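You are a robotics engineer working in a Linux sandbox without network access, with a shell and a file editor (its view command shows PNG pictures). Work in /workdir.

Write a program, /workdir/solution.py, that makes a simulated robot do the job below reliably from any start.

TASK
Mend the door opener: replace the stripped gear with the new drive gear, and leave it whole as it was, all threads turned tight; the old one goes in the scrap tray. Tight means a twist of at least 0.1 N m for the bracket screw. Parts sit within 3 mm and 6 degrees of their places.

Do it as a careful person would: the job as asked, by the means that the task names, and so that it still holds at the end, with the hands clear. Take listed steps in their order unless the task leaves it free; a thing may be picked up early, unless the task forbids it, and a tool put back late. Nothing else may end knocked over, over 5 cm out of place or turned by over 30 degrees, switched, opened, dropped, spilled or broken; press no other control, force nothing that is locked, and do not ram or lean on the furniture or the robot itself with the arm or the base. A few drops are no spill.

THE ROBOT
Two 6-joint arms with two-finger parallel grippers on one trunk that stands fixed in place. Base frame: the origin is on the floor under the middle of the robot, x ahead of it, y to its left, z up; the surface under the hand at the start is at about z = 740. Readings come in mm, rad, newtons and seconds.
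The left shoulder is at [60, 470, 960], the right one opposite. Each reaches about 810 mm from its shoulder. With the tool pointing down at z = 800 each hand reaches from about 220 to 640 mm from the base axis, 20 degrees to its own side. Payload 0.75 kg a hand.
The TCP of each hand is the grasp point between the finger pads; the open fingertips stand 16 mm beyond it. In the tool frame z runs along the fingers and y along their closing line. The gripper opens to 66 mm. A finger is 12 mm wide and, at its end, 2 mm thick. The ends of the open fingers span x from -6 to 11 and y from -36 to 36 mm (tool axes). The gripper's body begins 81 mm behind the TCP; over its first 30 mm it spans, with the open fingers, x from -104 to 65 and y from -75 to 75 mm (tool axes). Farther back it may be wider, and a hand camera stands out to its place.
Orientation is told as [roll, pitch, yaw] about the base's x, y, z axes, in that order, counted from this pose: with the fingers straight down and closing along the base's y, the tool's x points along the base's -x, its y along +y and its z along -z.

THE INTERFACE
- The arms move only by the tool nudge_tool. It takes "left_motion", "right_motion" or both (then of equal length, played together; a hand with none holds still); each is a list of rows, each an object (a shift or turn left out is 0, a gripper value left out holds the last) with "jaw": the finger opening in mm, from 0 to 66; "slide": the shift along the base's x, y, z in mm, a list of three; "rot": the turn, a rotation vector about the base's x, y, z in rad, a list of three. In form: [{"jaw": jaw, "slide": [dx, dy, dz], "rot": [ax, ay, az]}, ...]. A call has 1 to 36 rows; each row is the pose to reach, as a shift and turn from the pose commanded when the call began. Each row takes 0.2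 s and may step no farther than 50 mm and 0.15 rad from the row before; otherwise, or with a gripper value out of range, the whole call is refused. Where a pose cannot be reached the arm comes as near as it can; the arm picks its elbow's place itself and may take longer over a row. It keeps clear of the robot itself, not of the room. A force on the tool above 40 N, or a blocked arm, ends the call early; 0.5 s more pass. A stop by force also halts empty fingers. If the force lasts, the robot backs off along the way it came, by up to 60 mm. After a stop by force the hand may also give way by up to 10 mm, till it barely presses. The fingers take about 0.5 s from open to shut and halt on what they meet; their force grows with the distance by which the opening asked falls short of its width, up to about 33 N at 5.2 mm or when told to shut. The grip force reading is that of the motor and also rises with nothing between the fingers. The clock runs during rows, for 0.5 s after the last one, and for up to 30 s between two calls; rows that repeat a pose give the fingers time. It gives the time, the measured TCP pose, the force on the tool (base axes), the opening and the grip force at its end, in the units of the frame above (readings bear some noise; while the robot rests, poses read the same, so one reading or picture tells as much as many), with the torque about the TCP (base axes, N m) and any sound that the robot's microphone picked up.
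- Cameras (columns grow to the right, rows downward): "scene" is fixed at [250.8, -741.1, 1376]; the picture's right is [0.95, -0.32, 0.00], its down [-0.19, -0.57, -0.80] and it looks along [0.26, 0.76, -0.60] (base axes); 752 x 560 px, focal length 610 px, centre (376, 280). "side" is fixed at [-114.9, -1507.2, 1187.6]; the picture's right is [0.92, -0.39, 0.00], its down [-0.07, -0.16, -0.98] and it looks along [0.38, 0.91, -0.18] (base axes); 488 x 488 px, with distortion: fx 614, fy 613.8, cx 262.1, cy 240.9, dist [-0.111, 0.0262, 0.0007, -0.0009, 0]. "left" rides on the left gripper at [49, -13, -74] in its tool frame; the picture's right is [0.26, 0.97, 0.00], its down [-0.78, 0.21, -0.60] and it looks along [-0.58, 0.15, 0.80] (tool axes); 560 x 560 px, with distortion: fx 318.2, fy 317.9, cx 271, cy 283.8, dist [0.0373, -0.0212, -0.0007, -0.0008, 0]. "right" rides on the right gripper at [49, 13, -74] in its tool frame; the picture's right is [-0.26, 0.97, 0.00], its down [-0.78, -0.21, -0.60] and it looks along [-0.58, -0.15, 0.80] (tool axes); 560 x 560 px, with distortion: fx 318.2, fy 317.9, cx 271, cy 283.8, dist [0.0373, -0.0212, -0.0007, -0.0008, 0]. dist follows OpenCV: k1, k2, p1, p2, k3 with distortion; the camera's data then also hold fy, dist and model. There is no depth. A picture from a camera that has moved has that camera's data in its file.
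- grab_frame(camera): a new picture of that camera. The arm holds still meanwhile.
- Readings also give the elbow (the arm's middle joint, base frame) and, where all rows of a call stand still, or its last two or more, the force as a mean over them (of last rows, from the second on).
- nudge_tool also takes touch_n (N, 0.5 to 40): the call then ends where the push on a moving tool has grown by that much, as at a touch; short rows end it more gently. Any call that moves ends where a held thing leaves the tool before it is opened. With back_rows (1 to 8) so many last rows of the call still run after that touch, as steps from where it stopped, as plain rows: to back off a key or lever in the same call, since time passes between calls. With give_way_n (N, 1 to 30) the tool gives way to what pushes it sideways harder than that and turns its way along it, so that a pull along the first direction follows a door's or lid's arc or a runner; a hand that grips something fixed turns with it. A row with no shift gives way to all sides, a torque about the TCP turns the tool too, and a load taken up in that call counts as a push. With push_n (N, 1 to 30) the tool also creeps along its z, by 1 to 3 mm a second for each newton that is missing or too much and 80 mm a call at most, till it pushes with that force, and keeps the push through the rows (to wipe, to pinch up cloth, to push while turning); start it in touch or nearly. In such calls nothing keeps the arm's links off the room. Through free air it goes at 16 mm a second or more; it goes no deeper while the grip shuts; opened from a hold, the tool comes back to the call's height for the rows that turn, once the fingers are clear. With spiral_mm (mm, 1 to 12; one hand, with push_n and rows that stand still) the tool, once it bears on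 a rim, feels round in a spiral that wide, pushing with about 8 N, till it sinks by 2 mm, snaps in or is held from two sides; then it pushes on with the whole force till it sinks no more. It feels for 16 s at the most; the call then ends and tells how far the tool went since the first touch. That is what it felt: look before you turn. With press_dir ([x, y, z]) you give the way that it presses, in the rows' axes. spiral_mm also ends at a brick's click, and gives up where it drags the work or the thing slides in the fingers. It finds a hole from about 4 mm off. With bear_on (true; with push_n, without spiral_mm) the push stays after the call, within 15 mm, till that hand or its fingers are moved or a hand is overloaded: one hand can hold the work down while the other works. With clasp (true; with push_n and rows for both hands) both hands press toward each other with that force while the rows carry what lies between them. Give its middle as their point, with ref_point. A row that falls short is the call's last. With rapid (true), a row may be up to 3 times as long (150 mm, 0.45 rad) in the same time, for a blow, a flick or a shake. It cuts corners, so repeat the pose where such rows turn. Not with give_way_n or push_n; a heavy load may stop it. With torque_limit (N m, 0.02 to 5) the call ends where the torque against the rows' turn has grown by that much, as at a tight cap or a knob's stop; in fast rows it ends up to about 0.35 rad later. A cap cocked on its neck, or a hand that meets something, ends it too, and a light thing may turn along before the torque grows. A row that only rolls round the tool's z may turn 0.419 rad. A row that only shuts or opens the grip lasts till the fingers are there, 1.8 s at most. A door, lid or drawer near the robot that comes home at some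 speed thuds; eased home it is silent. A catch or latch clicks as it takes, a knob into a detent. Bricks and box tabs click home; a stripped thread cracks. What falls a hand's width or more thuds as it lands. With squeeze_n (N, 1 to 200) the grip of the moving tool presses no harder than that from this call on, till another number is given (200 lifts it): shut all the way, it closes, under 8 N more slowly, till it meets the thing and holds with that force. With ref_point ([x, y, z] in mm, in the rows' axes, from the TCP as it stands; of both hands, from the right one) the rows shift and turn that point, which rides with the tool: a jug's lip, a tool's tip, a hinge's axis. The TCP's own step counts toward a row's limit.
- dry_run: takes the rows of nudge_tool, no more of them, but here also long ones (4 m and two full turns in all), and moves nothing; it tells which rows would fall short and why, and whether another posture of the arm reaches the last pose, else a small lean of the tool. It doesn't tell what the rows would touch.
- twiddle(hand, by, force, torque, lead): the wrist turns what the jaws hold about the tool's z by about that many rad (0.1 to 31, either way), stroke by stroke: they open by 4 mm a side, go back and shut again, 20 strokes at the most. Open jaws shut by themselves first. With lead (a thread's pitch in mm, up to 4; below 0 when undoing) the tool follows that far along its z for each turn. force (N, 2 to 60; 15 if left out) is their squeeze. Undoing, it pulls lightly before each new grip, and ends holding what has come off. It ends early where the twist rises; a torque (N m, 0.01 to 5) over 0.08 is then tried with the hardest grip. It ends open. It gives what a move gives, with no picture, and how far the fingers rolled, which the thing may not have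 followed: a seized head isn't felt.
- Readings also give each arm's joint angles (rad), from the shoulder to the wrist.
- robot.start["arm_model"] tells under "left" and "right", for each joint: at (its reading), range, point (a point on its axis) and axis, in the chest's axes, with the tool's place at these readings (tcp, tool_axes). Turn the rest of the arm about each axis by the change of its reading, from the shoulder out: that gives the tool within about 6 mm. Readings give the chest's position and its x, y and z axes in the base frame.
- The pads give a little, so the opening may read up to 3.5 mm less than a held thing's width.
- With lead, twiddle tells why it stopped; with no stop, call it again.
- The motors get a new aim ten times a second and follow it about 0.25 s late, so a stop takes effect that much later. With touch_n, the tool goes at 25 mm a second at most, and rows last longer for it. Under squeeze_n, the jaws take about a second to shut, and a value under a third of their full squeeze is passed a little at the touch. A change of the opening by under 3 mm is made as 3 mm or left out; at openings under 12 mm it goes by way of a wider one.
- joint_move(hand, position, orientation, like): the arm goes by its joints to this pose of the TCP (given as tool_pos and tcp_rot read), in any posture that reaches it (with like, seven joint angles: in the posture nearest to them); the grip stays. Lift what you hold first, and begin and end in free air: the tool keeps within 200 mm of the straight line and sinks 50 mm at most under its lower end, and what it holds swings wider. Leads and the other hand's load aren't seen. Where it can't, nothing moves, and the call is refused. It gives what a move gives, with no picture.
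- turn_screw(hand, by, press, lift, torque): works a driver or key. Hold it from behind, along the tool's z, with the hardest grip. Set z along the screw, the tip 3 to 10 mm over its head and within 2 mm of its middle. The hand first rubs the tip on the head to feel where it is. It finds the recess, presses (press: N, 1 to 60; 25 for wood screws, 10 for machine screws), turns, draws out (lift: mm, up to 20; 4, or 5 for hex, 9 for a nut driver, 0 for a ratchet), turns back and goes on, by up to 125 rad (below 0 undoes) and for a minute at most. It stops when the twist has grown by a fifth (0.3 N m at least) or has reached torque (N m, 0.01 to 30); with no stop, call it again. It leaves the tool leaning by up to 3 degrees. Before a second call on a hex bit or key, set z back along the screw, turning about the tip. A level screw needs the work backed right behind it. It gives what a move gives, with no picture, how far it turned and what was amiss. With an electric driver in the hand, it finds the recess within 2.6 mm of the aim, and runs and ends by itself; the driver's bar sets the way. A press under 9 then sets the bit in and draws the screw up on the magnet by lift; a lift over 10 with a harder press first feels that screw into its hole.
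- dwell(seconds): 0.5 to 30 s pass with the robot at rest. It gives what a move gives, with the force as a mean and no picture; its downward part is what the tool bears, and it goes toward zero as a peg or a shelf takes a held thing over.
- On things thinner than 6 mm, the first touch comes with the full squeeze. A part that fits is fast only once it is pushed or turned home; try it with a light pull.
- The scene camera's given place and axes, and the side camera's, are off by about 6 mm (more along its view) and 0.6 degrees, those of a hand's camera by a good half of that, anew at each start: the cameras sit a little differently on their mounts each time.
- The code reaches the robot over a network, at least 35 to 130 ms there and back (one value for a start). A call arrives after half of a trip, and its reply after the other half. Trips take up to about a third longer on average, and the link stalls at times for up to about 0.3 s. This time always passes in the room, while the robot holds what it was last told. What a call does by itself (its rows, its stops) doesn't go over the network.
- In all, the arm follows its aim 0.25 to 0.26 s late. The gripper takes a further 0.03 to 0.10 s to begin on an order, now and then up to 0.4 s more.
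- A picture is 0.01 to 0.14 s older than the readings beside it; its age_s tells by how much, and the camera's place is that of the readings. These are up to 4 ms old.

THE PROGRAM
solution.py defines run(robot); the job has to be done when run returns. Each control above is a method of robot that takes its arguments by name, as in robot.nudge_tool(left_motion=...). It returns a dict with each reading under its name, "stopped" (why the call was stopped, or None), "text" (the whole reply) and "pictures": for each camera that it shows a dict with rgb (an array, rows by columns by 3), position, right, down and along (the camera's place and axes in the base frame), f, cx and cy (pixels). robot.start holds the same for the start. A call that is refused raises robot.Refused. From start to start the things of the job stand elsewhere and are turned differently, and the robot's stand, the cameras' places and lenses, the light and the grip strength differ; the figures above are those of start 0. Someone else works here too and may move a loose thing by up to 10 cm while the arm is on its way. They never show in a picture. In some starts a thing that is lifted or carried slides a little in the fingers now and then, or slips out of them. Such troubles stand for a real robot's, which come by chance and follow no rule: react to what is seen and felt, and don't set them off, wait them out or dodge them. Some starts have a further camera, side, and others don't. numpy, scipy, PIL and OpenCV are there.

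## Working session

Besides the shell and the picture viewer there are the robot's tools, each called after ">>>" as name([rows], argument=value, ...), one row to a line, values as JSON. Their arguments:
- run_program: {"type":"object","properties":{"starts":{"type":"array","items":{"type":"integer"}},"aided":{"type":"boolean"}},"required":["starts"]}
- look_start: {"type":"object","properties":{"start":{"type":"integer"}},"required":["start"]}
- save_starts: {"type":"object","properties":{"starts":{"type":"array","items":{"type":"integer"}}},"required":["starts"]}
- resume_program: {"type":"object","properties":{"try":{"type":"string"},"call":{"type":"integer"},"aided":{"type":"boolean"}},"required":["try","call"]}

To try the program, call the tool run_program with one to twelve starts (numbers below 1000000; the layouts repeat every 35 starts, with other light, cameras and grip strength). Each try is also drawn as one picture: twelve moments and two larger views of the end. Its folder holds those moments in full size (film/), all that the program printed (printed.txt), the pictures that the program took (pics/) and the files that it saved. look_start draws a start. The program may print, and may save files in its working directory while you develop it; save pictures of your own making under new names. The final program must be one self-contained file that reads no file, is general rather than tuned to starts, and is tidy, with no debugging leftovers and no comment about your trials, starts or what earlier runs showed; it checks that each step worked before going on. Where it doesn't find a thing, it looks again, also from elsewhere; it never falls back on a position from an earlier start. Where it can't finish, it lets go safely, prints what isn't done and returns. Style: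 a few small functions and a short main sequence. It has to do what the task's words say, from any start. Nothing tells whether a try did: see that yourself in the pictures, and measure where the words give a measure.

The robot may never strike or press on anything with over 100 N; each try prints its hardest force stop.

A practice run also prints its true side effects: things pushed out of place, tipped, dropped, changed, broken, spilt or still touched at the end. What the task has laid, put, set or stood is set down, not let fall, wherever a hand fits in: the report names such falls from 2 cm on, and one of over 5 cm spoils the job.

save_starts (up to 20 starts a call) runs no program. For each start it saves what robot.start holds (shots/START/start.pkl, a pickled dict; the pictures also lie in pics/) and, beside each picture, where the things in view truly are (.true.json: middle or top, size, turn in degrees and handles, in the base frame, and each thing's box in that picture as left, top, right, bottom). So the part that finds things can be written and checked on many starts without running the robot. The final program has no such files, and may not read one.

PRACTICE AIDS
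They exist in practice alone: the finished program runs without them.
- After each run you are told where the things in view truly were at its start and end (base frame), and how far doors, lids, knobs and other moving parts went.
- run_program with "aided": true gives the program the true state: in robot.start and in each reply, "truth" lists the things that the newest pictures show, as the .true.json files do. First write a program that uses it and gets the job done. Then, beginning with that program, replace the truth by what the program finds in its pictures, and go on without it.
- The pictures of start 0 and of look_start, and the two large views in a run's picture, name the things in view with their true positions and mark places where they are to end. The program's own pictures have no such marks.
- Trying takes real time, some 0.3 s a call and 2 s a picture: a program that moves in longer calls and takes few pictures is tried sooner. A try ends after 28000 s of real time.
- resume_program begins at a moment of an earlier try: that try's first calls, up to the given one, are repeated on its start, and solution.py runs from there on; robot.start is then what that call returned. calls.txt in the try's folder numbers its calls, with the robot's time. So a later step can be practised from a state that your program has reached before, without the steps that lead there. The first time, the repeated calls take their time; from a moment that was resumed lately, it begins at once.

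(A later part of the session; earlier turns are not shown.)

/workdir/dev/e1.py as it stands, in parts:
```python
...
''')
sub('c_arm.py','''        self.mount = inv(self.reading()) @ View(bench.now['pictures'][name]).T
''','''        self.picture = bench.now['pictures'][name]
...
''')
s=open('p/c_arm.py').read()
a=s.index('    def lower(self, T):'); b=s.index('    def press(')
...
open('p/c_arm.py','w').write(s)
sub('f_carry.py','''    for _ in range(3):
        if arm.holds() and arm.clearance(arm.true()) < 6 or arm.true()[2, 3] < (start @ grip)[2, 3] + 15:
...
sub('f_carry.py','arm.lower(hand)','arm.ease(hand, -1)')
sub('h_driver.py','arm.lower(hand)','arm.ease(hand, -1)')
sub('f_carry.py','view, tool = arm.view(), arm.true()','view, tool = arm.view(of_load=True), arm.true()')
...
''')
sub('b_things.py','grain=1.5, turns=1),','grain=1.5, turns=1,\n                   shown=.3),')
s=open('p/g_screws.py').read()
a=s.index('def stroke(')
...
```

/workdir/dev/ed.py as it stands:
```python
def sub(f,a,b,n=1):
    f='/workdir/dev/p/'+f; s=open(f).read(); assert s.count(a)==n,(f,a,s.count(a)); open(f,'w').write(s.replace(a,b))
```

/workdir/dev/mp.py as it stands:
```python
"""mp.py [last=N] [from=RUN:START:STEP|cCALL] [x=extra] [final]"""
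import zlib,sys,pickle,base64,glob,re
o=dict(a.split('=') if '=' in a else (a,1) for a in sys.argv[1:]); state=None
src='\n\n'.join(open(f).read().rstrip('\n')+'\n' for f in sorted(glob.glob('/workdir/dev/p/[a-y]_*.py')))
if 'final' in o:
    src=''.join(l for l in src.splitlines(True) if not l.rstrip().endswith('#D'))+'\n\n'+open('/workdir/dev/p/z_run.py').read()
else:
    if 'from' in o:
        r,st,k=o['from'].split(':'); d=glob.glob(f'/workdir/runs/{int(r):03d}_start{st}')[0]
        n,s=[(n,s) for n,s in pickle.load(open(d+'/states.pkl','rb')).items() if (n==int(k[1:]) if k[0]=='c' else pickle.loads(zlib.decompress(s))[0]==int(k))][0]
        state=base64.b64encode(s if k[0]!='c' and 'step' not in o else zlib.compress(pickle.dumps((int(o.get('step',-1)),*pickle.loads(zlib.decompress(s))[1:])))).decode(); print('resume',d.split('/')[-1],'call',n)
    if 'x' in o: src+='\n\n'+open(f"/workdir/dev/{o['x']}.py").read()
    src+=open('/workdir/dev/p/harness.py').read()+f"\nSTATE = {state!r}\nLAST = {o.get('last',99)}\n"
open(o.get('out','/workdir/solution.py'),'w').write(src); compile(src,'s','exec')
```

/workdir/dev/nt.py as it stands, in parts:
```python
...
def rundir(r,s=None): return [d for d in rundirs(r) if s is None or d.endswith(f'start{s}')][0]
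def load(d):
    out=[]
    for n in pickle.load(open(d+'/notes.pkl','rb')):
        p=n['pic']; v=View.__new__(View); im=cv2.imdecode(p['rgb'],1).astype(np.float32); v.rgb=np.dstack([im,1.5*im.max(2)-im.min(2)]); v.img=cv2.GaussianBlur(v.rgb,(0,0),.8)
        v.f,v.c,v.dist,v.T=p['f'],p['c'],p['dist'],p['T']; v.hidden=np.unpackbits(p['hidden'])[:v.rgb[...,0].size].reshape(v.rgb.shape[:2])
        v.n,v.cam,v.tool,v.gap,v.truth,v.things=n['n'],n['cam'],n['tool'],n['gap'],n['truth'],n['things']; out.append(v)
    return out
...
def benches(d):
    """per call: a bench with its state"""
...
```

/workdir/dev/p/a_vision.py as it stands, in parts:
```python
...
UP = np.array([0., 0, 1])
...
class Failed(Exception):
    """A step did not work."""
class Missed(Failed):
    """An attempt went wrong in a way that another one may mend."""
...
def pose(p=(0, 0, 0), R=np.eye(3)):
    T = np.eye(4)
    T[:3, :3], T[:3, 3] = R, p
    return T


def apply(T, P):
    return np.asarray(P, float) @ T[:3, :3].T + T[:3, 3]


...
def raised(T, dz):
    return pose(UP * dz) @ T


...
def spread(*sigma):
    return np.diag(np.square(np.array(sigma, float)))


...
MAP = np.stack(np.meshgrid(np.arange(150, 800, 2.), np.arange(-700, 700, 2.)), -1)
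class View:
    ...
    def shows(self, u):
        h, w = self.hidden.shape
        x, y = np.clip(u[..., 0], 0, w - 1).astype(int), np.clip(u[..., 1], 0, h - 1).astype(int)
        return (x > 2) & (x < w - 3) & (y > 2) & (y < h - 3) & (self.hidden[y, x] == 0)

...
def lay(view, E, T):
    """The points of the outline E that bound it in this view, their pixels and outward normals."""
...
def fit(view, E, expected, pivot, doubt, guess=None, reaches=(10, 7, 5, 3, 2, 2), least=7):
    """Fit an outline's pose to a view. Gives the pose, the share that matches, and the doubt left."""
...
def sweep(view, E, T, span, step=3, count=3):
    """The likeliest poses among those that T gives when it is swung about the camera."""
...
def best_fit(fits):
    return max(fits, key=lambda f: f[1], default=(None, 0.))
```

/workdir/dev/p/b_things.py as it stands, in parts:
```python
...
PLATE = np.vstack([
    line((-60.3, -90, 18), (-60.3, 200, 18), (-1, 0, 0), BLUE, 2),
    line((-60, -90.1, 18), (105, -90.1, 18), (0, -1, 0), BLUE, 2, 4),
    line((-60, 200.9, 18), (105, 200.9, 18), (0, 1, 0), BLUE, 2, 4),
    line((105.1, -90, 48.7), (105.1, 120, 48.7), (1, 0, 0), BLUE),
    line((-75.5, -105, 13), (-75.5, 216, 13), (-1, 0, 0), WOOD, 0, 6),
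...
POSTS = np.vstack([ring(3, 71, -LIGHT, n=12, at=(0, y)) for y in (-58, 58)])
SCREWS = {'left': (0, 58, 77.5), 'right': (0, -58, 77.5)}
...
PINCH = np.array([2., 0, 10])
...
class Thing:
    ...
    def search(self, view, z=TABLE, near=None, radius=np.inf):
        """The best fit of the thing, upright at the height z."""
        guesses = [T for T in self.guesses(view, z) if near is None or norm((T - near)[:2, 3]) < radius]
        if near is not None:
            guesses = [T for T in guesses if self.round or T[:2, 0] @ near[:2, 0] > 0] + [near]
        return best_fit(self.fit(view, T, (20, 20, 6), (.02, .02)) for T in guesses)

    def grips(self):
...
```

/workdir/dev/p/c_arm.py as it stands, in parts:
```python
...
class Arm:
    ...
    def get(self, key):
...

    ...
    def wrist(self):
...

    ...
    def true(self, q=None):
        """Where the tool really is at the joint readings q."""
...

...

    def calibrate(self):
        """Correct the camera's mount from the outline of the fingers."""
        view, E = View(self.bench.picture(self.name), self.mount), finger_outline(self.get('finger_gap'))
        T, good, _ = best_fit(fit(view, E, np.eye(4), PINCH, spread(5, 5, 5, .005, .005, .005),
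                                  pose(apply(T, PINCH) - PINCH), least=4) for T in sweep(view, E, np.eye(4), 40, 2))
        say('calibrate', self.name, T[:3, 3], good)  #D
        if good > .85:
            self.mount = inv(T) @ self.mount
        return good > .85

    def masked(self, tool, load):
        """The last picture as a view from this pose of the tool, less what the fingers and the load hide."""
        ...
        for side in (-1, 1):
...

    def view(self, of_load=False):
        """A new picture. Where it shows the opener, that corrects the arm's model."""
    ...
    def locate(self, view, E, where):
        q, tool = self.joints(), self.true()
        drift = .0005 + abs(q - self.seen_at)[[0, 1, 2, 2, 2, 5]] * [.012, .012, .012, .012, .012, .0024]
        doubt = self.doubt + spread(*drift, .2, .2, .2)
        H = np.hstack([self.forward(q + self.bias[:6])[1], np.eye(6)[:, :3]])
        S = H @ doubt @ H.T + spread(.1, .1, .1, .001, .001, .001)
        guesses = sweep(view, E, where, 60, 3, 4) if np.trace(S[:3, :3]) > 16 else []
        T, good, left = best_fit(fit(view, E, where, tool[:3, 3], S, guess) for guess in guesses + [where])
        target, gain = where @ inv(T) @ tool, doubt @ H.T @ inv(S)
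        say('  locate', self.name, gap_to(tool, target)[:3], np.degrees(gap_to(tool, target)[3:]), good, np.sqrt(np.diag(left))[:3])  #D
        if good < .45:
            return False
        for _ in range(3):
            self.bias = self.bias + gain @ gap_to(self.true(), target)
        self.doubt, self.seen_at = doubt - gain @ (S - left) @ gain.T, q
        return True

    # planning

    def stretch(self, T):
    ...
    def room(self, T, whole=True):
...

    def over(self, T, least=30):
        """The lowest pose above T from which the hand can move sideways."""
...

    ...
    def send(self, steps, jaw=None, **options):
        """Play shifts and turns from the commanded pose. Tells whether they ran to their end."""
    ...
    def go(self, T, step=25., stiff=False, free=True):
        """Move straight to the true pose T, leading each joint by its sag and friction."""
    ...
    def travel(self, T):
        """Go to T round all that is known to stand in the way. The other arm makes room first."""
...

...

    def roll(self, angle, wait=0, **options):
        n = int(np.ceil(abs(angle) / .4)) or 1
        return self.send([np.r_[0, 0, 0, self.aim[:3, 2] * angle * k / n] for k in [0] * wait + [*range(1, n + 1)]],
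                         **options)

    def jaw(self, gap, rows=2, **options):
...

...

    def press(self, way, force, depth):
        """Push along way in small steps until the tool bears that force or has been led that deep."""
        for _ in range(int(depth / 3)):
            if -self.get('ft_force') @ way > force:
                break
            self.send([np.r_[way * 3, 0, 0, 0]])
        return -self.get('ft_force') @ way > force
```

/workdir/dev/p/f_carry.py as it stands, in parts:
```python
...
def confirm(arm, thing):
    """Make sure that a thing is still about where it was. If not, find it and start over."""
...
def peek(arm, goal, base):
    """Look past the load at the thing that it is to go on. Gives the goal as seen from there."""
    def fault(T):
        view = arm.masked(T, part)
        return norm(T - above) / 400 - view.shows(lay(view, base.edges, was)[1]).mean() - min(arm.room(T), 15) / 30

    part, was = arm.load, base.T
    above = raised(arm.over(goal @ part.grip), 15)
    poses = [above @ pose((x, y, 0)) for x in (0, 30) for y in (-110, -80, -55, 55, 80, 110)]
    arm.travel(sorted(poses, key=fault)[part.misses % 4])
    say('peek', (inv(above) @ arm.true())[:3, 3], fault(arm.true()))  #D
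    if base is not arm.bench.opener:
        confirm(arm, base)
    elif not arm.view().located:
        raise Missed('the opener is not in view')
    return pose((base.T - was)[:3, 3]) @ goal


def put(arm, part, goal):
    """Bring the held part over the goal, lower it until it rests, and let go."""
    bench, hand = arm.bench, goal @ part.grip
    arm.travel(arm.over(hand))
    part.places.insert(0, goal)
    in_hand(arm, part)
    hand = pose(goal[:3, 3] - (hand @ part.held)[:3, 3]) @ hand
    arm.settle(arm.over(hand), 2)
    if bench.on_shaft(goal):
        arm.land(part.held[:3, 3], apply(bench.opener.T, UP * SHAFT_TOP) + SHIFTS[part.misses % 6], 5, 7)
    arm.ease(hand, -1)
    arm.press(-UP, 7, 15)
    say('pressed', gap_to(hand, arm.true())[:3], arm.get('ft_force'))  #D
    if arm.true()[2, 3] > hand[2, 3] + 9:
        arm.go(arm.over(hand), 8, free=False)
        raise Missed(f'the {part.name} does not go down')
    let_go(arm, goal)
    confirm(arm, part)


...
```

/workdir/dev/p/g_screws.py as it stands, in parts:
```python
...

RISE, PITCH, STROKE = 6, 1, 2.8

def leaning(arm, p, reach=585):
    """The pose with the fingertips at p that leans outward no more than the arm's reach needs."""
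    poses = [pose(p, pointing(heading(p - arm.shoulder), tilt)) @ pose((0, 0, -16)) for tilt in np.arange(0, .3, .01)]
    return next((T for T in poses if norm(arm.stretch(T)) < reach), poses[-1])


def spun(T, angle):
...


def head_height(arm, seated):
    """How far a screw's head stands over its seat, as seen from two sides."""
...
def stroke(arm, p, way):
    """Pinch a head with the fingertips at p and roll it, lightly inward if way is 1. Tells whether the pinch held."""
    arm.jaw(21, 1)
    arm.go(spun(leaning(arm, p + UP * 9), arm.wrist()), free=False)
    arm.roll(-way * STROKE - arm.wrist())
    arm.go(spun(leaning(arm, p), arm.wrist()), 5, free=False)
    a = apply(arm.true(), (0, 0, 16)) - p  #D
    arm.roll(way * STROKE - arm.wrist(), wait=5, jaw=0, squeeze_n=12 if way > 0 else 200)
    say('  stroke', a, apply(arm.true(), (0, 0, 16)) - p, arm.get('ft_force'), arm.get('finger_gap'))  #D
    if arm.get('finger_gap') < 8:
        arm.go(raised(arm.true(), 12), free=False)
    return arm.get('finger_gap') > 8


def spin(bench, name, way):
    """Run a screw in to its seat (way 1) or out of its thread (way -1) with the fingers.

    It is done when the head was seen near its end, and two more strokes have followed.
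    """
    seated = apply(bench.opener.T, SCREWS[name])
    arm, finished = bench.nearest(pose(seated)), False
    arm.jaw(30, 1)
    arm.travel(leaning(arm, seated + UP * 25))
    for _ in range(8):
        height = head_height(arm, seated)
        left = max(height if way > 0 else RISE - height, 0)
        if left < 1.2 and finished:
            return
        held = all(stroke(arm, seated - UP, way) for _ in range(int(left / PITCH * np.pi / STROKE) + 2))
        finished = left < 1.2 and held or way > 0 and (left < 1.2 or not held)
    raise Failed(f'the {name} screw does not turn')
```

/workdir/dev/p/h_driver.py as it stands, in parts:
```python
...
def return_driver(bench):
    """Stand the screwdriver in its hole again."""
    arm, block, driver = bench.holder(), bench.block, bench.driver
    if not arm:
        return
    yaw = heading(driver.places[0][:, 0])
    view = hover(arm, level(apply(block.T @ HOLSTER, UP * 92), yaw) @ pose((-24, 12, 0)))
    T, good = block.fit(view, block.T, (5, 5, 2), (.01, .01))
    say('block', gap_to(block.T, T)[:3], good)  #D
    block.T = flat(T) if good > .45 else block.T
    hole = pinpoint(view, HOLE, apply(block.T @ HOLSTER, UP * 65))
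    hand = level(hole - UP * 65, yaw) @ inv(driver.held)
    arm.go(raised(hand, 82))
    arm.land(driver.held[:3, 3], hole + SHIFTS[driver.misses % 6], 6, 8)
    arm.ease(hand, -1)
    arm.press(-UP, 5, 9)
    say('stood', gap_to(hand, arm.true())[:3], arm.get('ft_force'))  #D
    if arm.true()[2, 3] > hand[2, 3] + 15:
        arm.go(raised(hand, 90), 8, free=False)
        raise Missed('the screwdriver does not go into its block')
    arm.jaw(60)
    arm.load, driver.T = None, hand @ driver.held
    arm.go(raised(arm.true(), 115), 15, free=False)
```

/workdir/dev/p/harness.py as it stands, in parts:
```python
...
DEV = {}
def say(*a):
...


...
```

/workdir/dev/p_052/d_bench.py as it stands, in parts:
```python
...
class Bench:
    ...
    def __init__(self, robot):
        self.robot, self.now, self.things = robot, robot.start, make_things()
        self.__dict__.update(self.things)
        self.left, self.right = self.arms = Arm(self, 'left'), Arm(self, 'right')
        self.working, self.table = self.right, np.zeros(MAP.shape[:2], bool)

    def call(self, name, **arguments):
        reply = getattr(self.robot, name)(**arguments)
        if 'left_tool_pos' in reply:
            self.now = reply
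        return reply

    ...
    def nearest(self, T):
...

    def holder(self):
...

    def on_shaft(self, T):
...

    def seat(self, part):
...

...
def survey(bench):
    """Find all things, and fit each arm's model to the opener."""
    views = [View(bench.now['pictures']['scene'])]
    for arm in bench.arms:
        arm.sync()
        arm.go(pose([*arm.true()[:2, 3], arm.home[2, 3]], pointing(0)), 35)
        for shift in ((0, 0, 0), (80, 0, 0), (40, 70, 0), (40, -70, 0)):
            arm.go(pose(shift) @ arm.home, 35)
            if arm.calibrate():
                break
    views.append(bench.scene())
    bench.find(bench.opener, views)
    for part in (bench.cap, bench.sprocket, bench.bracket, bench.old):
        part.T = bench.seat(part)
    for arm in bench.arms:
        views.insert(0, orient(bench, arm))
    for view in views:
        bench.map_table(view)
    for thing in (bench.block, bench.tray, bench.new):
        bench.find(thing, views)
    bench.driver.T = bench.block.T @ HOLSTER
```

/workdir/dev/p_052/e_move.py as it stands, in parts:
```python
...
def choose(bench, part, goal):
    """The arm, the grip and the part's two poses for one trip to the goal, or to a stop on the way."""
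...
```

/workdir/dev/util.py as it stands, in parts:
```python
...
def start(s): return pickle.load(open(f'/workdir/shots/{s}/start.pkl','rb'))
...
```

```bash
cd /workdir/dev; cat > e2.py <<'E'
from ed import sub
sub('c_arm.py','''    def calibrate(self):''','''    def calibrate(self, least):''')
sub('c_arm.py','''        T, good, _ = best_fit(fit(view, E, np.eye(4), PINCH, spread(5, 5, 5, .005, .005, .005),
                                  pose(apply(T, PINCH) - PINCH), least=4) for T in sweep(view, E, np.eye(4), 40, 2))
''','''        T, good, _ = best_fit(fit(view, E, np.eye(4), PINCH, spread(5, 5, 5, .005, .005, .005), pose(p), (7, 5, 3, 2, 2), 4)
                              for p in itertools.product(range(-10, 11, 4), repeat=3))
''')
sub('c_arm.py','''        if good > .85:
            self.mount = inv(T) @ self.mount
        return good > .85''','''        if good > least:
            self.mount = inv(T) @ self.mount
        return good > least''')
sub('d_bench.py','''        for shift in ((0, 0, 0), (80, 0, 0), (40, 70, 0), (40, -70, 0)):
            arm.go(pose(shift) @ arm.home, 35)
            if arm.calibrate():
                break
''','''        for x, y, least in ((0, 0, .9), (80, 0, .85), (40, 70, .8), (40, -70, .7)):
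            arm.go(pose((x, y, 0)) @ arm.home, 35)
            if arm.calibrate(least):
                break
        else:
            raise Failed(f'the {arm.name} camera does not see its fingers')
''')
sub('c_arm.py','''    def roll(self, angle, wait=0, **options):
        n = int(np.ceil(abs(angle) / .4)) or 1
        return self.send([np.r_[0, 0, 0, self.aim[:3, 2] * angle * k / n] for k in [0] * wait + [*range(1, n + 1)]],
                         **options)
''','''    def roll(self, angle, wait=0, sink=0, **options):
        """Wait so many rows, then turn about the tool's own axis while bearing down."""
        n = int(np.ceil(abs(angle) / .4)) or 1
        return self.send([np.r_[-UP * sink * (k > 0), self.aim[:3, 2] * angle * k / n]
                          for k in [0] * wait + [*range(1, n + 1)]], **options)
''')
sub('g_screws.py','wait=5, jaw=0,','wait=5, sink=SINK, jaw=0,')
sub('g_screws.py','RISE, PITCH, STROKE = 6, 1, 2.8','RISE, PITCH, STROKE, SINK = 6, 1, 2.8, 4')
sub('g_screws.py','''    arm.travel(leaning(arm, seated + UP * 25))
''','''    arm.travel(leaning(arm, seated + UP * 25))
    arm.view()
''')
E
python3 e2.py; cat > x20.py <<'E'
def extra(bench):
    global SINK
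    arm=bench.right; seated=apply(bench.opener.T,SCREWS['right'])
    g=lambda: [(t['centre'],t['tilt']) for t in DEV['truth'] if t['name']=='bracket screw' and abs(t['centre'][1]-seated[1])<30][0]
    for r in (1.5,2.5,3.2):
      for k in range(8):
        SINK=SK; d=r*np.array([np.cos(k*2.4),np.sin(k*2.4),0])+[0,0,DZ]
        ok=stroke(arm,seated-UP+d,-1); say('EXP',SINK,d,ok,g())
        if g()[1]>12: return
E
for v in "0 0.7" ; do set -- $v; (echo "SK,DZ=$1,$2"; cat x20.py) > x21.py; python3 mp.py from=53:3:c206 x=x21; done
```

```text
resume 053_start3 call 206
```

>>> resume_program(try="053_start3", call=206, aided=true)

```text
start 3: the program ran to its end; ended at 572 s after 86 calls; force stops 0; side effects: opn screw1 is still touched; picture: runs/054_start3/film.png
truly, at the start (base frame, mm): new drive gear middle [480.0, 429.0, 755.0], turned -46.0 degrees; bearing bracket middle [450.0, 60.0, 818.0], turned -90.0 degrees; chain sprocket middle [450.0, 60.0, 833.0], turned -90.0 degrees; bracket screw middle [450.0, 118.0, 811.0], turned -90.0 degrees; bracket screw middle [450.0, 2.0, 811.0], turned -90.0 degrees; shaft cap middle [450.0, 60.0, 851.0], turned -90.0 degrees; stripped gear middle [450.0, 60.0, 789.0], turned -90.0 degrees; scrap tray inside top [545.0, -194.0, 744.0], turned 16.0 degrees; cross screwdriver middle [352.0, -187.0, 848.0], turned -95.0 degrees; screw block middle [334.0, -126.0, 775.0], turned -77.0 degrees; scrap tray middle [545.0, -194.0, 754.0], turned -74.0 degrees
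truly, at the end (base frame, mm): new drive gear middle [480.0, 429.0, 755.0], turned -46.0 degrees; bearing bracket middle [450.0, 59.0, 818.0], turned -91.0 degrees; chain sprocket middle [331.0, 167.0, 748.0], turned -86.0 degrees; bracket screw middle [450.0, 118.0, 817.0], turned -146.0 degrees; bracket screw middle [451.0, 2.0, 819.0], turned 133.0 degrees; shaft cap middle [340.0, 61.0, 748.0], turned -97.0 degrees; stripped gear middle [450.0, 60.0, 789.0], turned -90.0 degrees; scrap tray inside top [545.0, -194.0, 744.0], turned 16.0 degrees; screw block middle [334.0, -126.0, 775.0], turned -77.0 degrees; cross screwdriver middle [352.0, -187.0, 848.0], turned -95.0 degrees; scrap tray middle [545.0, -194.0, 754.0], turned -74.0 degrees; leaflet middle [787.0, 200.0, 873.0], turned -88.0 degrees
 206   384 ## end 17 cpu 0.45
```

```bash
cd /workdir/dev; grep -E "stroke|EXP" ../runs/054_start3/say.txt | cut -c12-120 | paste - - | sed 's/  */ /g' | cut -c1-190; (echo "SK,DZ=4,0.7"; cat x20.py) > x21.py; python3 mp.py from=53:3:c206 x=x21
```

```text
 stroke [-0.62 0.37 -0.47] [-0.74 1.21 -0.42] [ 5.2 5.9 10.1] 9.6	EXP 0 [1.5 0. 0.7] True ([451.0, 3.0, 817.0], 6)
 stroke [ 0.31 1.37 -0.83] [ 2.53 0.3 -0.6 ] [-6. -7. 2.4] 9.6	EXP 0 [-1.11 1.01 0.7 ] True ([451.0, 2.0, 818.0], 6)
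 stroke [ 0.31 -0.66 -0.75] [-0.73 1.94 0.04] [-4.4 -5.6 0.4] 9.6	EXP 0 [ 0.13 -1.49 0.7 ] True ([451.0, 2.0, 818.0], 6)
 stroke [-0.04 0.3 -0.73] [-9.96 7.59 1.29] [-8.2 -8.8 -0.4] 0.0	EXP 0 [0.91 1.19 0.7 ] False ([450.0, 2.0, 817.0], 0)
 stroke [ 0.41 -0.96 -0.62] [ 0.35 0.74 -0.51] [7. 7.4 9. ] 9.6	EXP 0 [-1.48 -0.26 0.7 ] True ([451.0, 3.0, 817.0], 5)
 stroke [-0.2 -2.34 -0.43] [-3.11 0.6 -0.72] [-7. -7.7 3.6] 9.6	EXP 0 [ 1.27 -0.8 0.7 ] True ([451.0, 3.0, 818.0], 7)
 stroke [-0.15 -1.3 -0.65] [ 0.58 -0.72 -0.66] [3.3 4.2 7.3] 9.6	EXP 0 [-0.39 1.45 0.7 ] True ([451.0, 3.0, 818.0], 7)
 stroke [ 1.42 -0.92 -0.74] [ 8.9 -4.5 -0.23] [5.7 7. 1.6] 0.0	EXP 0 [-0.69 -1.33 0.7 ] False ([450.0, 2.0, 817.0], 0)
 stroke [-0.34 0.18 -0.25] [-1.19 1.37 -0.2 ] [-9.1 -9.8 3.1] 9.6	EXP 0 [2.5 0. 0.7] True ([451.0, 3.0, 817.0], 6)
 stroke [ 0.39 0.91 -0.87] [ 2.69 -0.62 -0.54] [ 0.8 -0.4 5.1] 9.6	EXP 0 [-1.84 1.69 0.7 ] True ([451.0, 3.0, 818.0], 6)
 stroke [ 0.07 -0.33 -0.33] [-1.07 2.77 -0.19] [3.1 4.3 5.9] 9.6	EXP 0 [ 0.22 -2.49 0.7 ] True ([451.0, 2.0, 817.0], 6)
 stroke [ 0.99 -1.05 -0.6 ] [ 0.74 -0.27 -0.58] [-0.4 -2.1 8. ] 9.6	EXP 0 [1.52 1.98 0.7 ] True ([451.0, 3.0, 817.0], 6)
 stroke [-1.18 -0.86 -0.92] [ 0.44 0.16 -0.62] [-2.7 -3.4 5.3] 9.6	EXP 0 [-2.46 -0.44 0.7 ] True ([451.0, 2.0, 817.0], 6)
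 stroke [ 0.43 -2.46 -0.5 ] [-3.97 1.46 -0.73] [-8.7 -9.3 4.6] 9.6	EXP 0 [ 2.11 -1.34 0.7 ] True ([451.0, 3.0, 818.0], 7)
 stroke [-0.78 -0.15 -0.55] [-7.04 7.12 -0.91] [6.3 8.1 4.4] 0.0	EXP 0 [-0.65 2.41 0.7 ] False ([450.0, 2.0, 817.0], 0)
 stroke [ 0.33 -1.37 -0.75] [-1.15 0.71 0.51] [-6.3 -8.5 0.7] 9.6	EXP 0 [-1.15 -2.22 0.7 ] True ([451.0, 2.0, 819.0], 30)
resume 053_start3 call 206
```

>>> resume_program(try="053_start3", call=206, aided=true)

```text
start 3: the program ran to its end; ended at 389 s after 5 calls; force stops 0; side effects: opn bridge is still touched; picture: runs/055_start3/film.png
truly, at the start (base frame, mm): new drive gear middle [480.0, 429.0, 755.0], turned -46.0 degrees; bearing bracket middle [450.0, 60.0, 818.0], turned -90.0 degrees; chain sprocket middle [450.0, 60.0, 833.0], turned -90.0 degrees; bracket screw middle [450.0, 118.0, 811.0], turned -90.0 degrees; bracket screw middle [450.0, 2.0, 811.0], turned -90.0 degrees; shaft cap middle [450.0, 60.0, 851.0], turned -90.0 degrees; stripped gear middle [450.0, 60.0, 789.0], turned -90.0 degrees; scrap tray inside top [545.0, -194.0, 744.0], turned 16.0 degrees; cross screwdriver middle [352.0, -187.0, 848.0], turned -95.0 degrees; screw block middle [334.0, -126.0, 775.0], turned -77.0 degrees; scrap tray middle [545.0, -194.0, 754.0], turned -74.0 degrees
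truly, at the end (base frame, mm): new drive gear middle [480.0, 429.0, 755.0], turned -46.0 degrees; bearing bracket middle [450.0, 59.0, 819.0], turned -88.0 degrees; chain sprocket middle [331.0, 167.0, 748.0], turned -86.0 degrees; bracket screw middle [450.0, 118.0, 817.0], turned -139.0 degrees; bracket screw middle [450.0, 2.0, 817.0], turned -83.0 degrees; shaft cap middle [340.0, 61.0, 748.0], turned -97.0 degrees; stripped gear middle [450.0, 60.0, 789.0], turned -90.0 degrees; scrap tray inside top [545.0, -194.0, 744.0], turned 16.0 degrees; screw block middle [334.0, -126.0, 775.0], turned -77.0 degrees; cross screwdriver middle [352.0, -187.0, 848.0], turned -95.0 degrees; scrap tray middle [545.0, -194.0, 754.0], turned -74.0 degrees; leaflet middle [787.0, 200.0, 873.0], turned -88.0 degrees
 206   384 ## end 17 cpu 0.42
Refused: row 6 steps farther than a row can; nothing moved
 211   389 ## FAILED in 17
```

```bash
cd /workdir/dev; grep -E "stroke|EXP" ../runs/055_start3/say.txt | cut -c12-120 | paste - - | sed 's/  */ /g' | cut -c1-190
```

```text
ke(arm,seated-UP+d,-1); say('EXP',SINK,d,ok,g())	ution.py", line 1091, in stroke
```

```bash
cd /workdir/dev; python3 - <<'E'
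from ed import sub
sub('c_arm.py','''        """Wait so many rows, then turn about the tool's own axis while bearing down."""
        n = int(np.ceil(abs(angle) / .4)) or 1
        return self.send([np.r_[-UP * sink * (k > 0), self.aim[:3, 2] * angle * k / n]
                          for k in [0] * wait + [*range(1, n + 1)]], **options)
''','''        """Wait so many rows, bear down, and turn about the tool's own axis."""
        turns = np.linspace(0, angle, int(abs(angle) / .4) + 2)
        return self.send([np.zeros(6)] * wait + [np.r_[-UP * sink, self.aim[:3, 2] * a] for a in turns], **options)
''')
sub('g_screws.py','wait=5,','wait=4,')
E
python3 mp.py from=53:3:c206 x=x21
```

```text
resume 053_start3 call 206
```

>>> resume_program(try="053_start3", call=206, aided=true)

```text
start 3: the program ran to its end; ended at 663 s after 120 calls; force stops 0; side effects: none; picture: runs/056_start3/film.png
truly, at the start (base frame, mm): new drive gear middle [480.0, 429.0, 755.0], turned -46.0 degrees; bearing bracket middle [450.0, 60.0, 818.0], turned -90.0 degrees; chain sprocket middle [450.0, 60.0, 833.0], turned -90.0 degrees; bracket screw middle [450.0, 118.0, 811.0], turned -90.0 degrees; bracket screw middle [450.0, 2.0, 811.0], turned -90.0 degrees; shaft cap middle [450.0, 60.0, 851.0], turned -90.0 degrees; stripped gear middle [450.0, 60.0, 789.0], turned -90.0 degrees; scrap tray inside top [545.0, -194.0, 744.0], turned 16.0 degrees; cross screwdriver middle [352.0, -187.0, 848.0], turned -95.0 degrees; screw block middle [334.0, -126.0, 775.0], turned -77.0 degrees; scrap tray middle [545.0, -194.0, 754.0], turned -74.0 degrees
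truly, at the end (base frame, mm): new drive gear middle [480.0, 429.0, 755.0], turned -46.0 degrees; bearing bracket middle [451.0, 60.0, 818.0], turned -87.0 degrees; chain sprocket middle [331.0, 167.0, 748.0], turned -86.0 degrees; bracket screw middle [496.0, 17.0, 763.0], turned -52.0 degrees; shaft cap middle [340.0, 61.0, 748.0], turned -97.0 degrees; stripped gear middle [450.0, 60.0, 789.0], turned -90.0 degrees; scrap tray inside top [545.0, -194.0, 744.0], turned 16.0 degrees; screw block middle [334.0, -126.0, 775.0], turned -77.0 degrees; cross screwdriver middle [352.0, -187.0, 848.0], turned -95.0 degrees; scrap tray middle [545.0, -194.0, 754.0], turned -74.0 degrees; leaflet middle [787.0, 200.0, 873.0], turned -88.0 degrees
 206   384 ## end 17 cpu 0.40
```

```bash
cd /workdir/dev; grep -E "stroke|EXP" ../runs/056_start3/say.txt | cut -c12-120 | paste - - | sed 's/  */ /g' | cut -c1-190
```

```text
 stroke [-0.61 0.45 -0.46] [-0.38 1.3 -0.61] [-5.9 -7.2 8.2] 9.6	EXP 4 [1.5 0. 0.7] True ([451.0, 3.0, 817.0], 6)
 stroke [-0.02 1.37 -0.75] [ 2.22 0.28 -0.71] [-6.3 -7. 5.3] 9.6	EXP 4 [-1.11 1.01 0.7 ] True ([451.0, 3.0, 818.0], 6)
 stroke [ 0.47 -0.87 -0.57] [-1.63 1.89 -0.82] [-7.6 -9.6 8.9] 9.6	EXP 4 [ 0.13 -1.49 0.7 ] True ([451.0, 3.0, 818.0], 7)
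 stroke [ 0.52 -0.38 -0.45] [ 0.53 0.17 -0.69] [ 2.1 1.6 13.8] 9.6	EXP 4 [0.91 1.19 0.7 ] True ([451.0, 3.0, 818.0], 7)
 stroke [ 0.39 1.81 -0.66] [ 1.94 1.21 -0.83] [ -6.8 -10.1 6.2] 9.6	EXP 4 [-1.48 -0.26 0.7 ] True ([451.0, 3.0, 817.0], 6)
 stroke [ 0.87 0.01 -0.63] [-1.27 1.7 -0.54] [-6.7 -8.3 9.6] 9.6	EXP 4 [ 1.27 -0.8 0.7 ] True ([451.0, 3.0, 817.0], 6)
 stroke [-1.31 0.19 -0.48] [ 1.14 -0.28 -0.63] [-0.4 -1.8 10. ] 9.6	EXP 4 [-0.39 1.45 0.7 ] True ([451.0, 3.0, 817.0], 5)
 stroke [ 1.09 0.57 -0.64] [ 0.3 1.95 -0.66] [-6.9 -7.7 6. ] 9.6	EXP 4 [-0.69 -1.33 0.7 ] True ([451.0, 3.0, 818.0], 7)
 stroke [ 0.7 0.33 -0.36] [-0.8 1.5 -0.48] [1.6 2. 8.4] 9.6	EXP 4 [2.5 0. 0.7] True ([451.0, 3.0, 818.0], 7)
 stroke [-0.97 -0.06 -0.99] [ 2.27 -0.61 -0.63] [ -8.4 -10.1 9.2] 9.6	EXP 4 [-1.84 1.69 0.7 ] True ([451.0, 3.0, 817.0], 6)
 stroke [ 0.98 0.62 -0.53] [-9.88 9.72 -0.85] [3.8 3.8 1.7] 0.0	EXP 4 [ 0.22 -2.49 0.7 ] False ([450.0, 2.0, 817.0], 0)
 stroke [ 0.79 -2.51 -0.43] [-0.68 -0.49 -0.73] [-5.4 -6.5 9.9] 9.6	EXP 4 [1.52 1.98 0.7 ] True ([451.0, 3.0, 817.0], 5)
 stroke [-0.96 -0.57 -0.83] [ 0.61 0.35 -0.59] [-5.3 -6.1 6.1] 9.6	EXP 4 [-2.46 -0.44 0.7 ] True ([451.0, 3.0, 817.0], 6)
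 stroke [-0.14 -1.85 -0.65] [ 0.54 3.57 -0.57] [ 6.9 8.5 10.5] 9.6	EXP 4 [ 2.11 -1.34 0.7 ] True ([450.0, 2.0, 817.0], 0)
 stroke [ 0.27 0.25 -0.42] [ 2.42 -0.58 -0.47] [-0.9 -0.3 9.3] 9.6	EXP 4 [-0.65 2.41 0.7 ] True ([451.0, 3.0, 817.0], 6)
 stroke [ 1.17 -1.57 -0.61] [-0.63 1.91 -0.61] [ -8. -10.3 6.7] 9.3	EXP 4 [-1.15 -2.22 0.7 ] True ([451.0, 3.0, 818.0], 6)
 stroke [ 1.25 -1.85 -0.59] [-2.95 1.07 -0.63] [-8.4 -9.3 8.9] 9.6	EXP 4 [3.2 0. 0.7] True ([451.0, 3.0, 817.0], 5)
 stroke [-0.4 -0.35 -0.9 ] [ 2.79 -0.88 -0.57] [ 4.3 3.8 12.2] 9.6	EXP 4 [-2.36 2.16 0.7 ] True ([451.0, 3.0, 818.0], 7)
 stroke [ 0.26 -2.26 -0.63] [-1.38 3.26 -0.39] [-3.8 -3.5 7.1] 9.6	EXP 4 [ 0.28 -3.19 0.7 ] True ([450.0, 2.0, 817.0], 0)
 stroke [ 1.68 -1.28 -0.44] [-8.15 8.32 -0.42] [-4.6 -5.6 -0.6] 0.0	EXP 4 [1.95 2.54 0.7 ] False ([450.0, 2.0, 817.0], 0)
 stroke [ 0.71 -1.54 -0.87] [ 1.08 0.64 -0.4 ] [-3.3 -4.6 8.8] 9.6	EXP 4 [-3.15 -0.56 0.7 ] True ([451.0, 3.0, 817.0], 5)
 stroke [ 1.05 -0.91 -0.69] [-4.66 2.73 -0.63] [-10.6 -11.3 8.3] 9.3	EXP 4 [ 2.7 -1.72 0.7 ] True ([450.0, 3.0, 819.0], 7)
 stroke [-0.49 -0.64 -0.75] [-7.25 7.89 -1.13] [1.1 6. 9.5] 0.0	EXP 4 [-0.83 3.09 0.7 ] False ([496.0, 17.0, 763.0], 78)
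```

```bash
cd /workdir/dev; grep -E " land|##" ../runs/053_start1/say.txt | sed -n '8,80p' | cut -c12-60 | sed 's/  */ /g; s/land //' | tr '\n' ' ' | fold -w 4000
```

```text
## 7 fit the new gear  [ 0.55 0.68 21.3 ]  [-0.43 -0.52 17.1 ]  [-1.11 -1.2 18.11]  [-0.45 -0.56 18.3 ]  [ 0.97 1.06 17.19]  [-1.67 -1.6 13.52]  [-0.93 -0.86 10.23]  [-0.15 0.11 7.93]  [1.01 1.17 7.41]  [-1.02 -1.18 1.55]  [-0.51 -0.68 1.15]  [-0.24 -0.86 0.95]  [1.59 0.89 0.92]  [-0.07 -0.6 -0.56]  [-0.07 -0.6 -0.66]  [ 0.13 -0.5 0.04]  [ 0.13 -0.4 0.04]  landed [ 0.03 1.02 -1.64] [-6.2 -6.8 4.1] 1 ## 8 put the bracket back  [-0.31 -1.6 15.8 ]  [ 0.34 -0.64 15.99]  [ 0.01 0.34 15.89]  [ 0.45 0.78 15.38]  [-1.73 -1.07 7.64]  [-1.05 -0.59 4.84]  [-0.69 -0.19 4.64]  [0.46 0.97 4.72]  [0.88 0.54 4.52]  [0.78 0.44 4.32]  [0.36 0.12 4.22]  landed [ 0.11 -0.02 -2.08] [0.3 0.6 1.1] 10 ## 9 run in the right screw ## 10 run in the left screw ## 11 tighten the right screw  [ 0.74 1.39 14.22]  [ 0.78 0.02 13.31]  [ 0.01 0.46 13.41]  [-1.49 -0.85 12.12]  [ 0.89 0.25 12.11]  [-0.27 -0.4 7.44]  [-1.76 -1.01 3.57]  [-1.7 -1.27 2.89]  [-1.06 -0.8 2.88]  [-1.17 -0.56 2.09]  [0.9 1.24 2.27]  [0.81 1.23 2.17]  [0.14 0.21 1.88]  landed [ 0.41 0.75 -0.11] [-2.2 -0.1 2.6] 1 ## 12 tighten the left screw  [-0.28 0.55 15.31]  [-0.72 0.06 10.12]  [-1.36 -0.18 10.02]  [-0.44 0.32 10.12]  [-0.41 0.3 9.51]  [-0.72 -0.89 4.64]  [-0.5 -0.7 4.14]  [-0.4 -0.69 4.14]  [1.17 0.25 3.53]  [1.07 0.15 3.33]  [-0.64 -0.13 3.14]  [-0.64 -0.04 3.04]  [-0.54 -0.04 3.04]  [-0.53 0.07 3.04]  [0.61 0.88 4.33]  [0.61 0.88 4.24]  [0.26 0.84 4.04]  [0.26 0.84 3.84]  [0.25 0.76 3.64]  [-0. -1.44 4.07]  [-0.71 -1.14 1.87]  landed [ 0.44 -0.11 -0.04] [-9.1 -8.5 -2.8] 2 ## 13 put the screwdriver back 
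```

```bash
cd /workdir/dev; cat > e3.py <<'E'
from ed import sub
sub('g_screws.py','''    arm.go(spun(leaning(arm, p + UP * 9), arm.wrist()), free=False)
    arm.roll(-way * STROKE - arm.wrist())
    arm.go(spun(leaning(arm, p), arm.wrist()), 5, free=False)
''','''    for _ in range(3):
        arm.go(spun(leaning(arm, p + UP * 9), arm.wrist()), free=False)
        arm.roll(-way * STROKE - arm.wrist())
        arm.go(spun(leaning(arm, p), arm.wrist()), 5, free=False)
        if norm((apply(arm.true(), TIPS) - p)[:2]) < 1.6:
            break
''')
sub('g_screws.py','pose((0, 0, -16))','pose(-TIPS)')
sub('g_screws.py','RISE, PITCH, STROKE, SINK = 6, 1, 2.8, 4','RISE, PITCH, STROKE = 6, 1, 2.8\nTIPS = np.array([0, 0, 16])')
sub('g_screws.py','sink=SINK','sink=4')
s=open('p/g_screws.py').read()
a=s.index('def spin(')
s=s[:a]+'''def spin(bench, name, way):
    """Run a screw in to its seat (way 1) or out of its thread (way -1) with the fingers.

    The head's height halfway tells how many strokes are left; one more is added to be sure.
    """
    seated = apply(bench.opener.T, SCREWS[name])
    arm, finished = bench.nearest(pose(seated)), False
    arm.jaw(30, 1)
    arm.travel(leaning(arm, seated + UP * 25))
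    arm.view()
    for _ in range(8):
        height = head_height(arm, seated)
        left = max(height if way > 0 else RISE - height, 0)
        if left < 1.2 and finished:
            return
        strokes = 4 if left > 4.5 else int(left / PITCH * np.pi / STROKE) + 2
        held = all(stroke(arm, seated - UP, way) for _ in range(strokes))
        finished = left <= 4.5 and (held or way > 0)
    raise Failed(f'the {name} screw does not turn')
'''
open('p/g_screws.py','w').write(s)
s=open('p/c_arm.py').read()
a=s.index('    def press(')
s=s[:a]+'''    def press(self, force):
        """Push down in small steps until the tool bears that force or something snaps home."""
        for _ in range(force):
            if self.get('ft_force')[2] > force or 'snap' in self.bench.heard:
                break
            self.send([np.r_[-3 * UP, 0, 0, 0]])
'''
open('p/c_arm.py','w').write(s)
sub('h_driver.py','arm.press(-UP, 5, 9)','arm.press(5)')
sub('f_carry.py','''    arm.press(-UP, 7, 15)
''','''    snaps = part is bench.cap and bench.on_shaft(goal)
    arm.press(25 if snaps else 7)
''')
sub('f_carry.py','''    if arm.true()[2, 3] > hand[2, 3] + 9:
''','''    if arm.true()[2, 3] > hand[2, 3] + 9 or snaps and 'snap' not in bench.heard:
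''')
sub('f_carry.py','''    part.places.insert(0, goal)
''','''    part.places.insert(0, goal)
    bench.heard = ''
''')
sub('d_bench.py',"self.working, self.table = self.right, np.zeros(MAP.shape[:2], bool)","self.working, self.heard, self.table = self.right, '', np.zeros(MAP.shape[:2], bool)")
sub('d_bench.py',"""            self.now = reply
""","""            self.now, self.heard = reply, f"{self.heard} {reply.get('heard', '')}".strip()
""")
E
python3 e3.py; python3 mp.py; grep -B7 -A1 -E "MISSED the (opener|scrap)" ../runs/053_start[17]/say.txt | grep -v route | cut -c23-160 | head -30; python3 v2.py 53:1:256 53:1:263 53:7:362 53:7:366
```

```text
.txt- 256   495 peek [28.38 54.58 -0.82] -0.79
.txt- 257   495   locate right [0. 0. 0.] [ 0.  0. -0.] 0.00 [1.7  2.49 0.98]
.txt- 257   495 spot scrap tray [1.42 1.89 2.57] [-0.05  0.05  2.36] 0.36
.txt- 257   495    * scrap tray inside None 0.00 None
.txt- 257   495    * scrap tray [601.0, -303.0, 754.0] -90.00 0
.txt- 258   495 find scrap tray [ 603.85 -294.19  733.64] 0.86
.txt: 258   495 MISSED the scrap tray is not where it was

.txt- 357   637    ease [ -1.51  -4.06 -22.75] [ 1.8  3.8 -7.3]
.txt- 358   639    ease [ -1.43  -2.81 -16.09] [ 3.2  5.6 -6.3]
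.txt- 359   641    ease [-2.11 -3.47 -9.56] [ 1.9  3.5 -6.6]
.txt- 360   643    ease [-1.76 -3.71 -4.01] [ 3.6  4.9 -6.1]
.txt- 361   646 peek [35.01 57.95  7.75] -0.52
.txt- 362   646   locate right [-0.  0.  0.] [ 0.  0. -0.] 0.00 [1.92 1.6  1.52]
.txt: 362   646 MISSED the opener is not in view
.txt- 364   650   locate right [ 1.46 -0.1  -0.34] [-0.03 -0.07 -0.1 ] 0.76 [1.49 1.12 1.94]
.txt- 364   650 choose bracket right cost 12.78 tilt 8.02 [464. -39. 812.] 0.81 32
.txt- 365   656 peek [-0.2  54.86  1.77] -0.47
.txt- 366   656   locate right [-0. -0.  0.] [ 0.  0. -0.] 0.00 [1.87 1.66 2.37]
.txt: 366   656 MISSED the opener is not in view
```

View /workdir/dev/a.png

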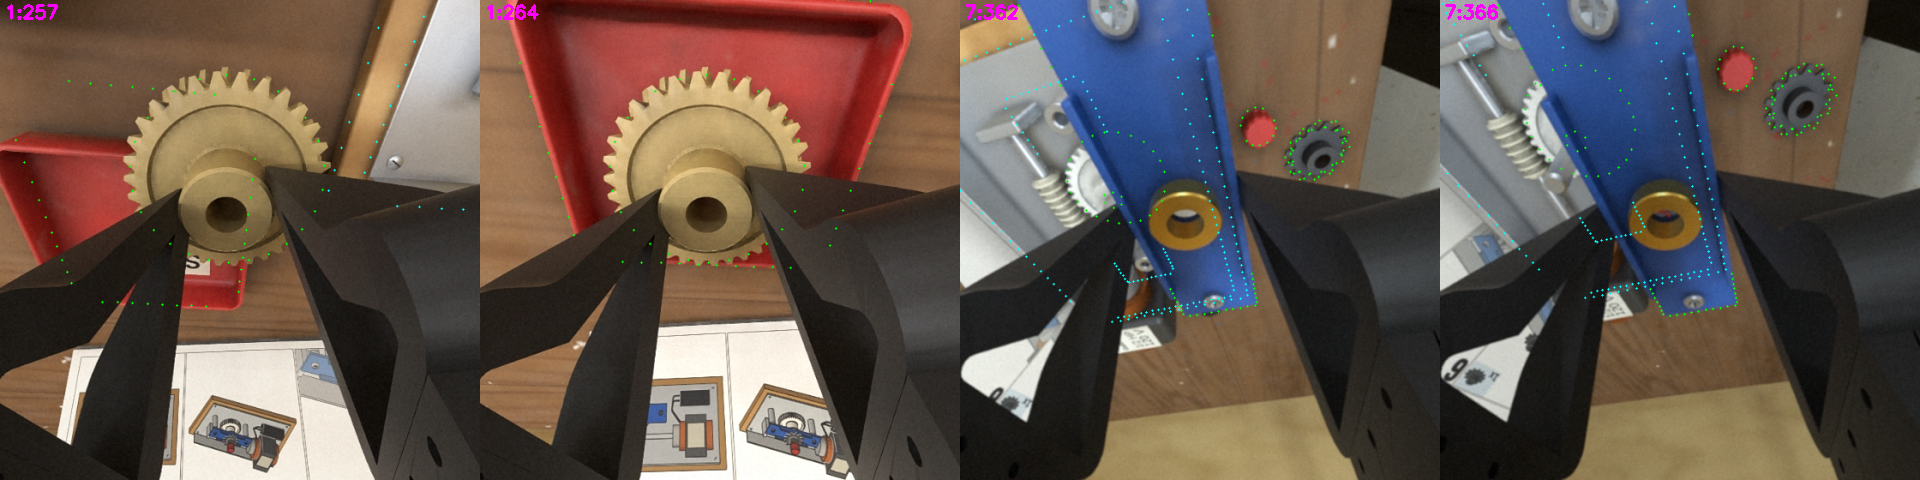

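```bash
cd /workdir/dev; cat > t9.py <<'E'
from nt import *
for run,s,calls in ((53,7,(360,823)),(53,0,(335,)),(53,11,(350,)),(53,1,(360,))):
    d=rundir(run,s); L=open(d+'/say.txt').read().split('\n')
    peeks=[int(l.split()[0])-1 for l in L if ' peek ' in l]
    for n,b in benches(d):
        if n in peeks and b.holder() and b.holder().load.name in ('bracket','new gear') and b.bracket.T is not b.seat(b.bracket) and n>280:
            arm=b.holder(); part=arm.load; arm.picture=start(s)['pictures'][arm.name]
            goal=b.seat(part); goal=choose(b,part,goal)[3] if part.round else goal
            above=raised(arm.over(goal@part.grip),15); print(s,n,part.name,arm.name)
            for x in (0,30):
                row=[]
                for y in (-110,-80,-55,55,80,110):
                    T=above@pose((x,y,0)); v=arm.masked(T,part)
                    row.append('%.2f/%.2f/%3.0f'%(v.shows(lay(v,PLATE,b.opener.T)[1]).mean(),v.shows(lay(v,POSTS,b.opener.T)[1]).mean(),arm.room(T)))
                print('   ',x,' '.join(row))
E
python3 t9.py 2>&1 | head -50
```

```text
7 316 new gear left
    0 0.39/0.50/ -9 0.50/0.50/ 14 0.65/0.50/ 18 0.29/0.50/  7 0.19/0.50/  1 0.18/0.00/ -0
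    30 0.39/0.50/-22 0.63/0.50/ -3 0.75/0.50/ 13 0.21/0.50/ 13 0.18/0.50/ 13 0.14/0.00/ 13
7 360 bracket right
    0 0.15/0.50/-237 0.16/0.38/-167 0.16/0.00/-111 0.09/0.00/ 28 0.08/0.50/ 37 0.06/0.00/ 59
    30 0.14/0.00/-183 0.16/0.42/-112 0.17/0.50/-53 0.14/0.00/ 24 0.12/0.50/ 34 0.11/0.50/ 57
7 364 bracket right
    0 0.15/0.50/-237 0.16/0.38/-167 0.16/0.00/-111 0.09/0.00/ 28 0.08/0.50/ 37 0.06/0.00/ 59
    30 0.14/0.00/-183 0.16/0.42/-112 0.17/0.50/-53 0.14/0.00/ 24 0.12/0.50/ 34 0.11/0.50/ 57
7 368 bracket right
    0 0.15/0.50/-237 0.16/0.38/-167 0.16/0.00/-111 0.09/0.00/ 28 0.08/0.50/ 37 0.06/0.00/ 59
    30 0.14/0.00/-183 0.16/0.42/-112 0.17/0.50/-53 0.14/0.00/ 24 0.12/0.50/ 34 0.11/0.50/ 57
0 284 new gear left
    0 0.08/0.00/-15 0.20/0.00/  5 0.27/0.00/ 27 0.07/0.00/  8 0.05/0.00/-15 0.09/0.50/-36
    30 0.16/0.00/-22 0.20/0.00/ -8 0.16/0.00/ 15 0.09/0.00/ 14 0.10/0.00/ -3 0.15/0.50/-23
0 322 bracket right
    0 0.09/0.50/-231 0.15/0.00/-164 0.15/0.00/-109 0.09/0.00/ 28 0.07/0.50/ 37 0.06/0.00/ 59
    30 0.09/0.00/-174 0.16/0.25/-105 0.15/0.50/-49 0.14/0.00/ 24 0.13/0.50/ 34 0.11/0.50/ 57
11 301 new gear right
    0 0.39/0.79/ 26 0.17/0.50/ 27 0.10/0.50/ 27 0.60/0.83/ 16 0.64/0.62/ 16 0.54/0.00/ 16
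    30 0.46/1.00/  2 0.34/0.71/ 29 0.20/0.50/ 30 0.51/0.50/ 16 0.72/1.00/ 16 0.75/0.50/  1
11 346 bracket right
    0 0.16/0.50/-180 0.18/0.00/-110 0.17/0.00/-53 0.15/0.00/ 28 0.14/0.50/ 37 0.12/0.50/ 59
    30 0.18/0.50/-129 0.20/0.50/-58 0.19/0.50/  1 0.22/0.00/ 28 0.21/0.50/ 37 0.19/0.50/ 59
1 306 new gear right
    0 0.23/0.50/-25 0.14/0.50/-10 0.11/0.50/ 10 0.46/0.50/ 14 0.50/0.42/ 13 0.45/0.00/  3
    30 0.30/0.50/-18 0.23/0.50/ -6 0.18/0.75/  8 0.42/0.50/ 25 0.50/0.50/  7 0.49/0.29/-14
1 355 bracket right
    0 0.06/0.00/-170 0.14/0.00/-102 0.14/0.00/-46 0.11/0.00/ 28 0.10/0.50/ 37 0.08/0.00/ 59
    30 0.07/0.33/-117 0.15/0.50/-47 0.15/0.50/ 10 0.19/0.00/ 28 0.18/0.50/ 37 0.17/0.50/ 59
```

```bash
cd /workdir/dev; cat > la.py <<'E'
"""true miss of parts when they start their last descent onto the shaft"""
import pickle,glob,sys,re,numpy as np
np.set_printoptions(precision=1,suppress=True,linewidth=220)
N={'7':'new drive gear','8':'bearing bracket','14':'chain sprocket','15':'shaft cap'}
for run in sys.argv[1:]:
  for d in sorted(glob.glob(f'/workdir/runs/{int(run):03d}_*')):
    L={i:r for i,n,kw,r in pickle.load(open(d+'/log.pkl','rb'))}; out=[]; step=None
    shaft=[np.array(t['centre'][:2]) for r in L.values() for t in r.get('truth',[]) if t['name']=='stripped gear']
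    if not shaft: continue
    for l in open(d+'/say.txt'):
        w=l.split()
        if len(w)<4: continue
        if w[2]=='##': step=w[3]
        if w[2]=='land': last=l
        if w[2]=='rock' and step in N and out: out[-1]+='r'
        if w[2]=='landed' and step in N:
            t=[t for t in L[int(w[0])-1].get('truth',[]) if t['name']==N[step]]
            m=np.array(re.findall(r'\[(.*?)\]',last)[0].split(),float)
            if t: out.append(f"{N[step].split()[-1]} {np.array(t[0]['centre'][:2])-shaft[0]-m[:2]} {t[0]['tilt']}")
    print(d[-8:],' | '.join(out))
E
python3 la.py 52 53
```

```text
2_start0 
2_start1 
_start10 
_start11 gear [0.7 0. ] 1r | bracket [-0.3  0.6] 2rr
2_start3 
2_start7 
3_start0 gear [ 0.9 -1.7] 2rr | bracket [ 0.3 -0.1] 1 | sprocket [ 1.3 -0.7] 1r | cap [2.  0.2] 2rr
3_start1 gear [0.9 0.4] 1rr | bracket [ 0.6 -1.1] 1 | sprocket [ 1.1 -0.7] 1 | cap [1.4 0.2] 2r
_start10 
_start11 gear [ 1.  -0.2] 1 | bracket [ 0.4 -0.1] 2r | sprocket [1.7 0.7] 1r | cap [1.7 1.1] 2r
3_start3 
3_start7 gear [ 0.7 -2.3] 2r | bracket [ 2.  -0.5] 1rr | sprocket [1.6 1.9] 27rrrrrr | sprocket [ 1.3 -0.3] 56rrrrrrrrrrrr | sprocket [0.2 1.3] 2r | cap [0.8 1.4] 1rr
```

```bash
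cd /workdir/dev; cat > e4.py <<'E'
from ed import sub
sub('f_carry.py','''    if base is not arm.bench.opener:
        confirm(arm, base)
    elif not arm.view().located:
        raise Missed('the opener is not in view')
''','''    if base is arm.bench.opener:
        arm.view()
    else:
        confirm(arm, base)
''')
sub('b_things.py','''            guesses = [T for T in guesses if self.round or T[:2, 0] @ near[:2, 0] > 0] + [near]
''','''            guesses = [T for T in guesses if self.round or T[:2, 0] @ near[:2, 0] > 0]
            guesses += [pose((x, y, 0)) @ near for x, y in ((0, 0), (18, 18), (18, -18), (-18, 18), (-18, -18))]
''')
E
python3 e4.py; python3 mp.py
```

```text
(no output)
```

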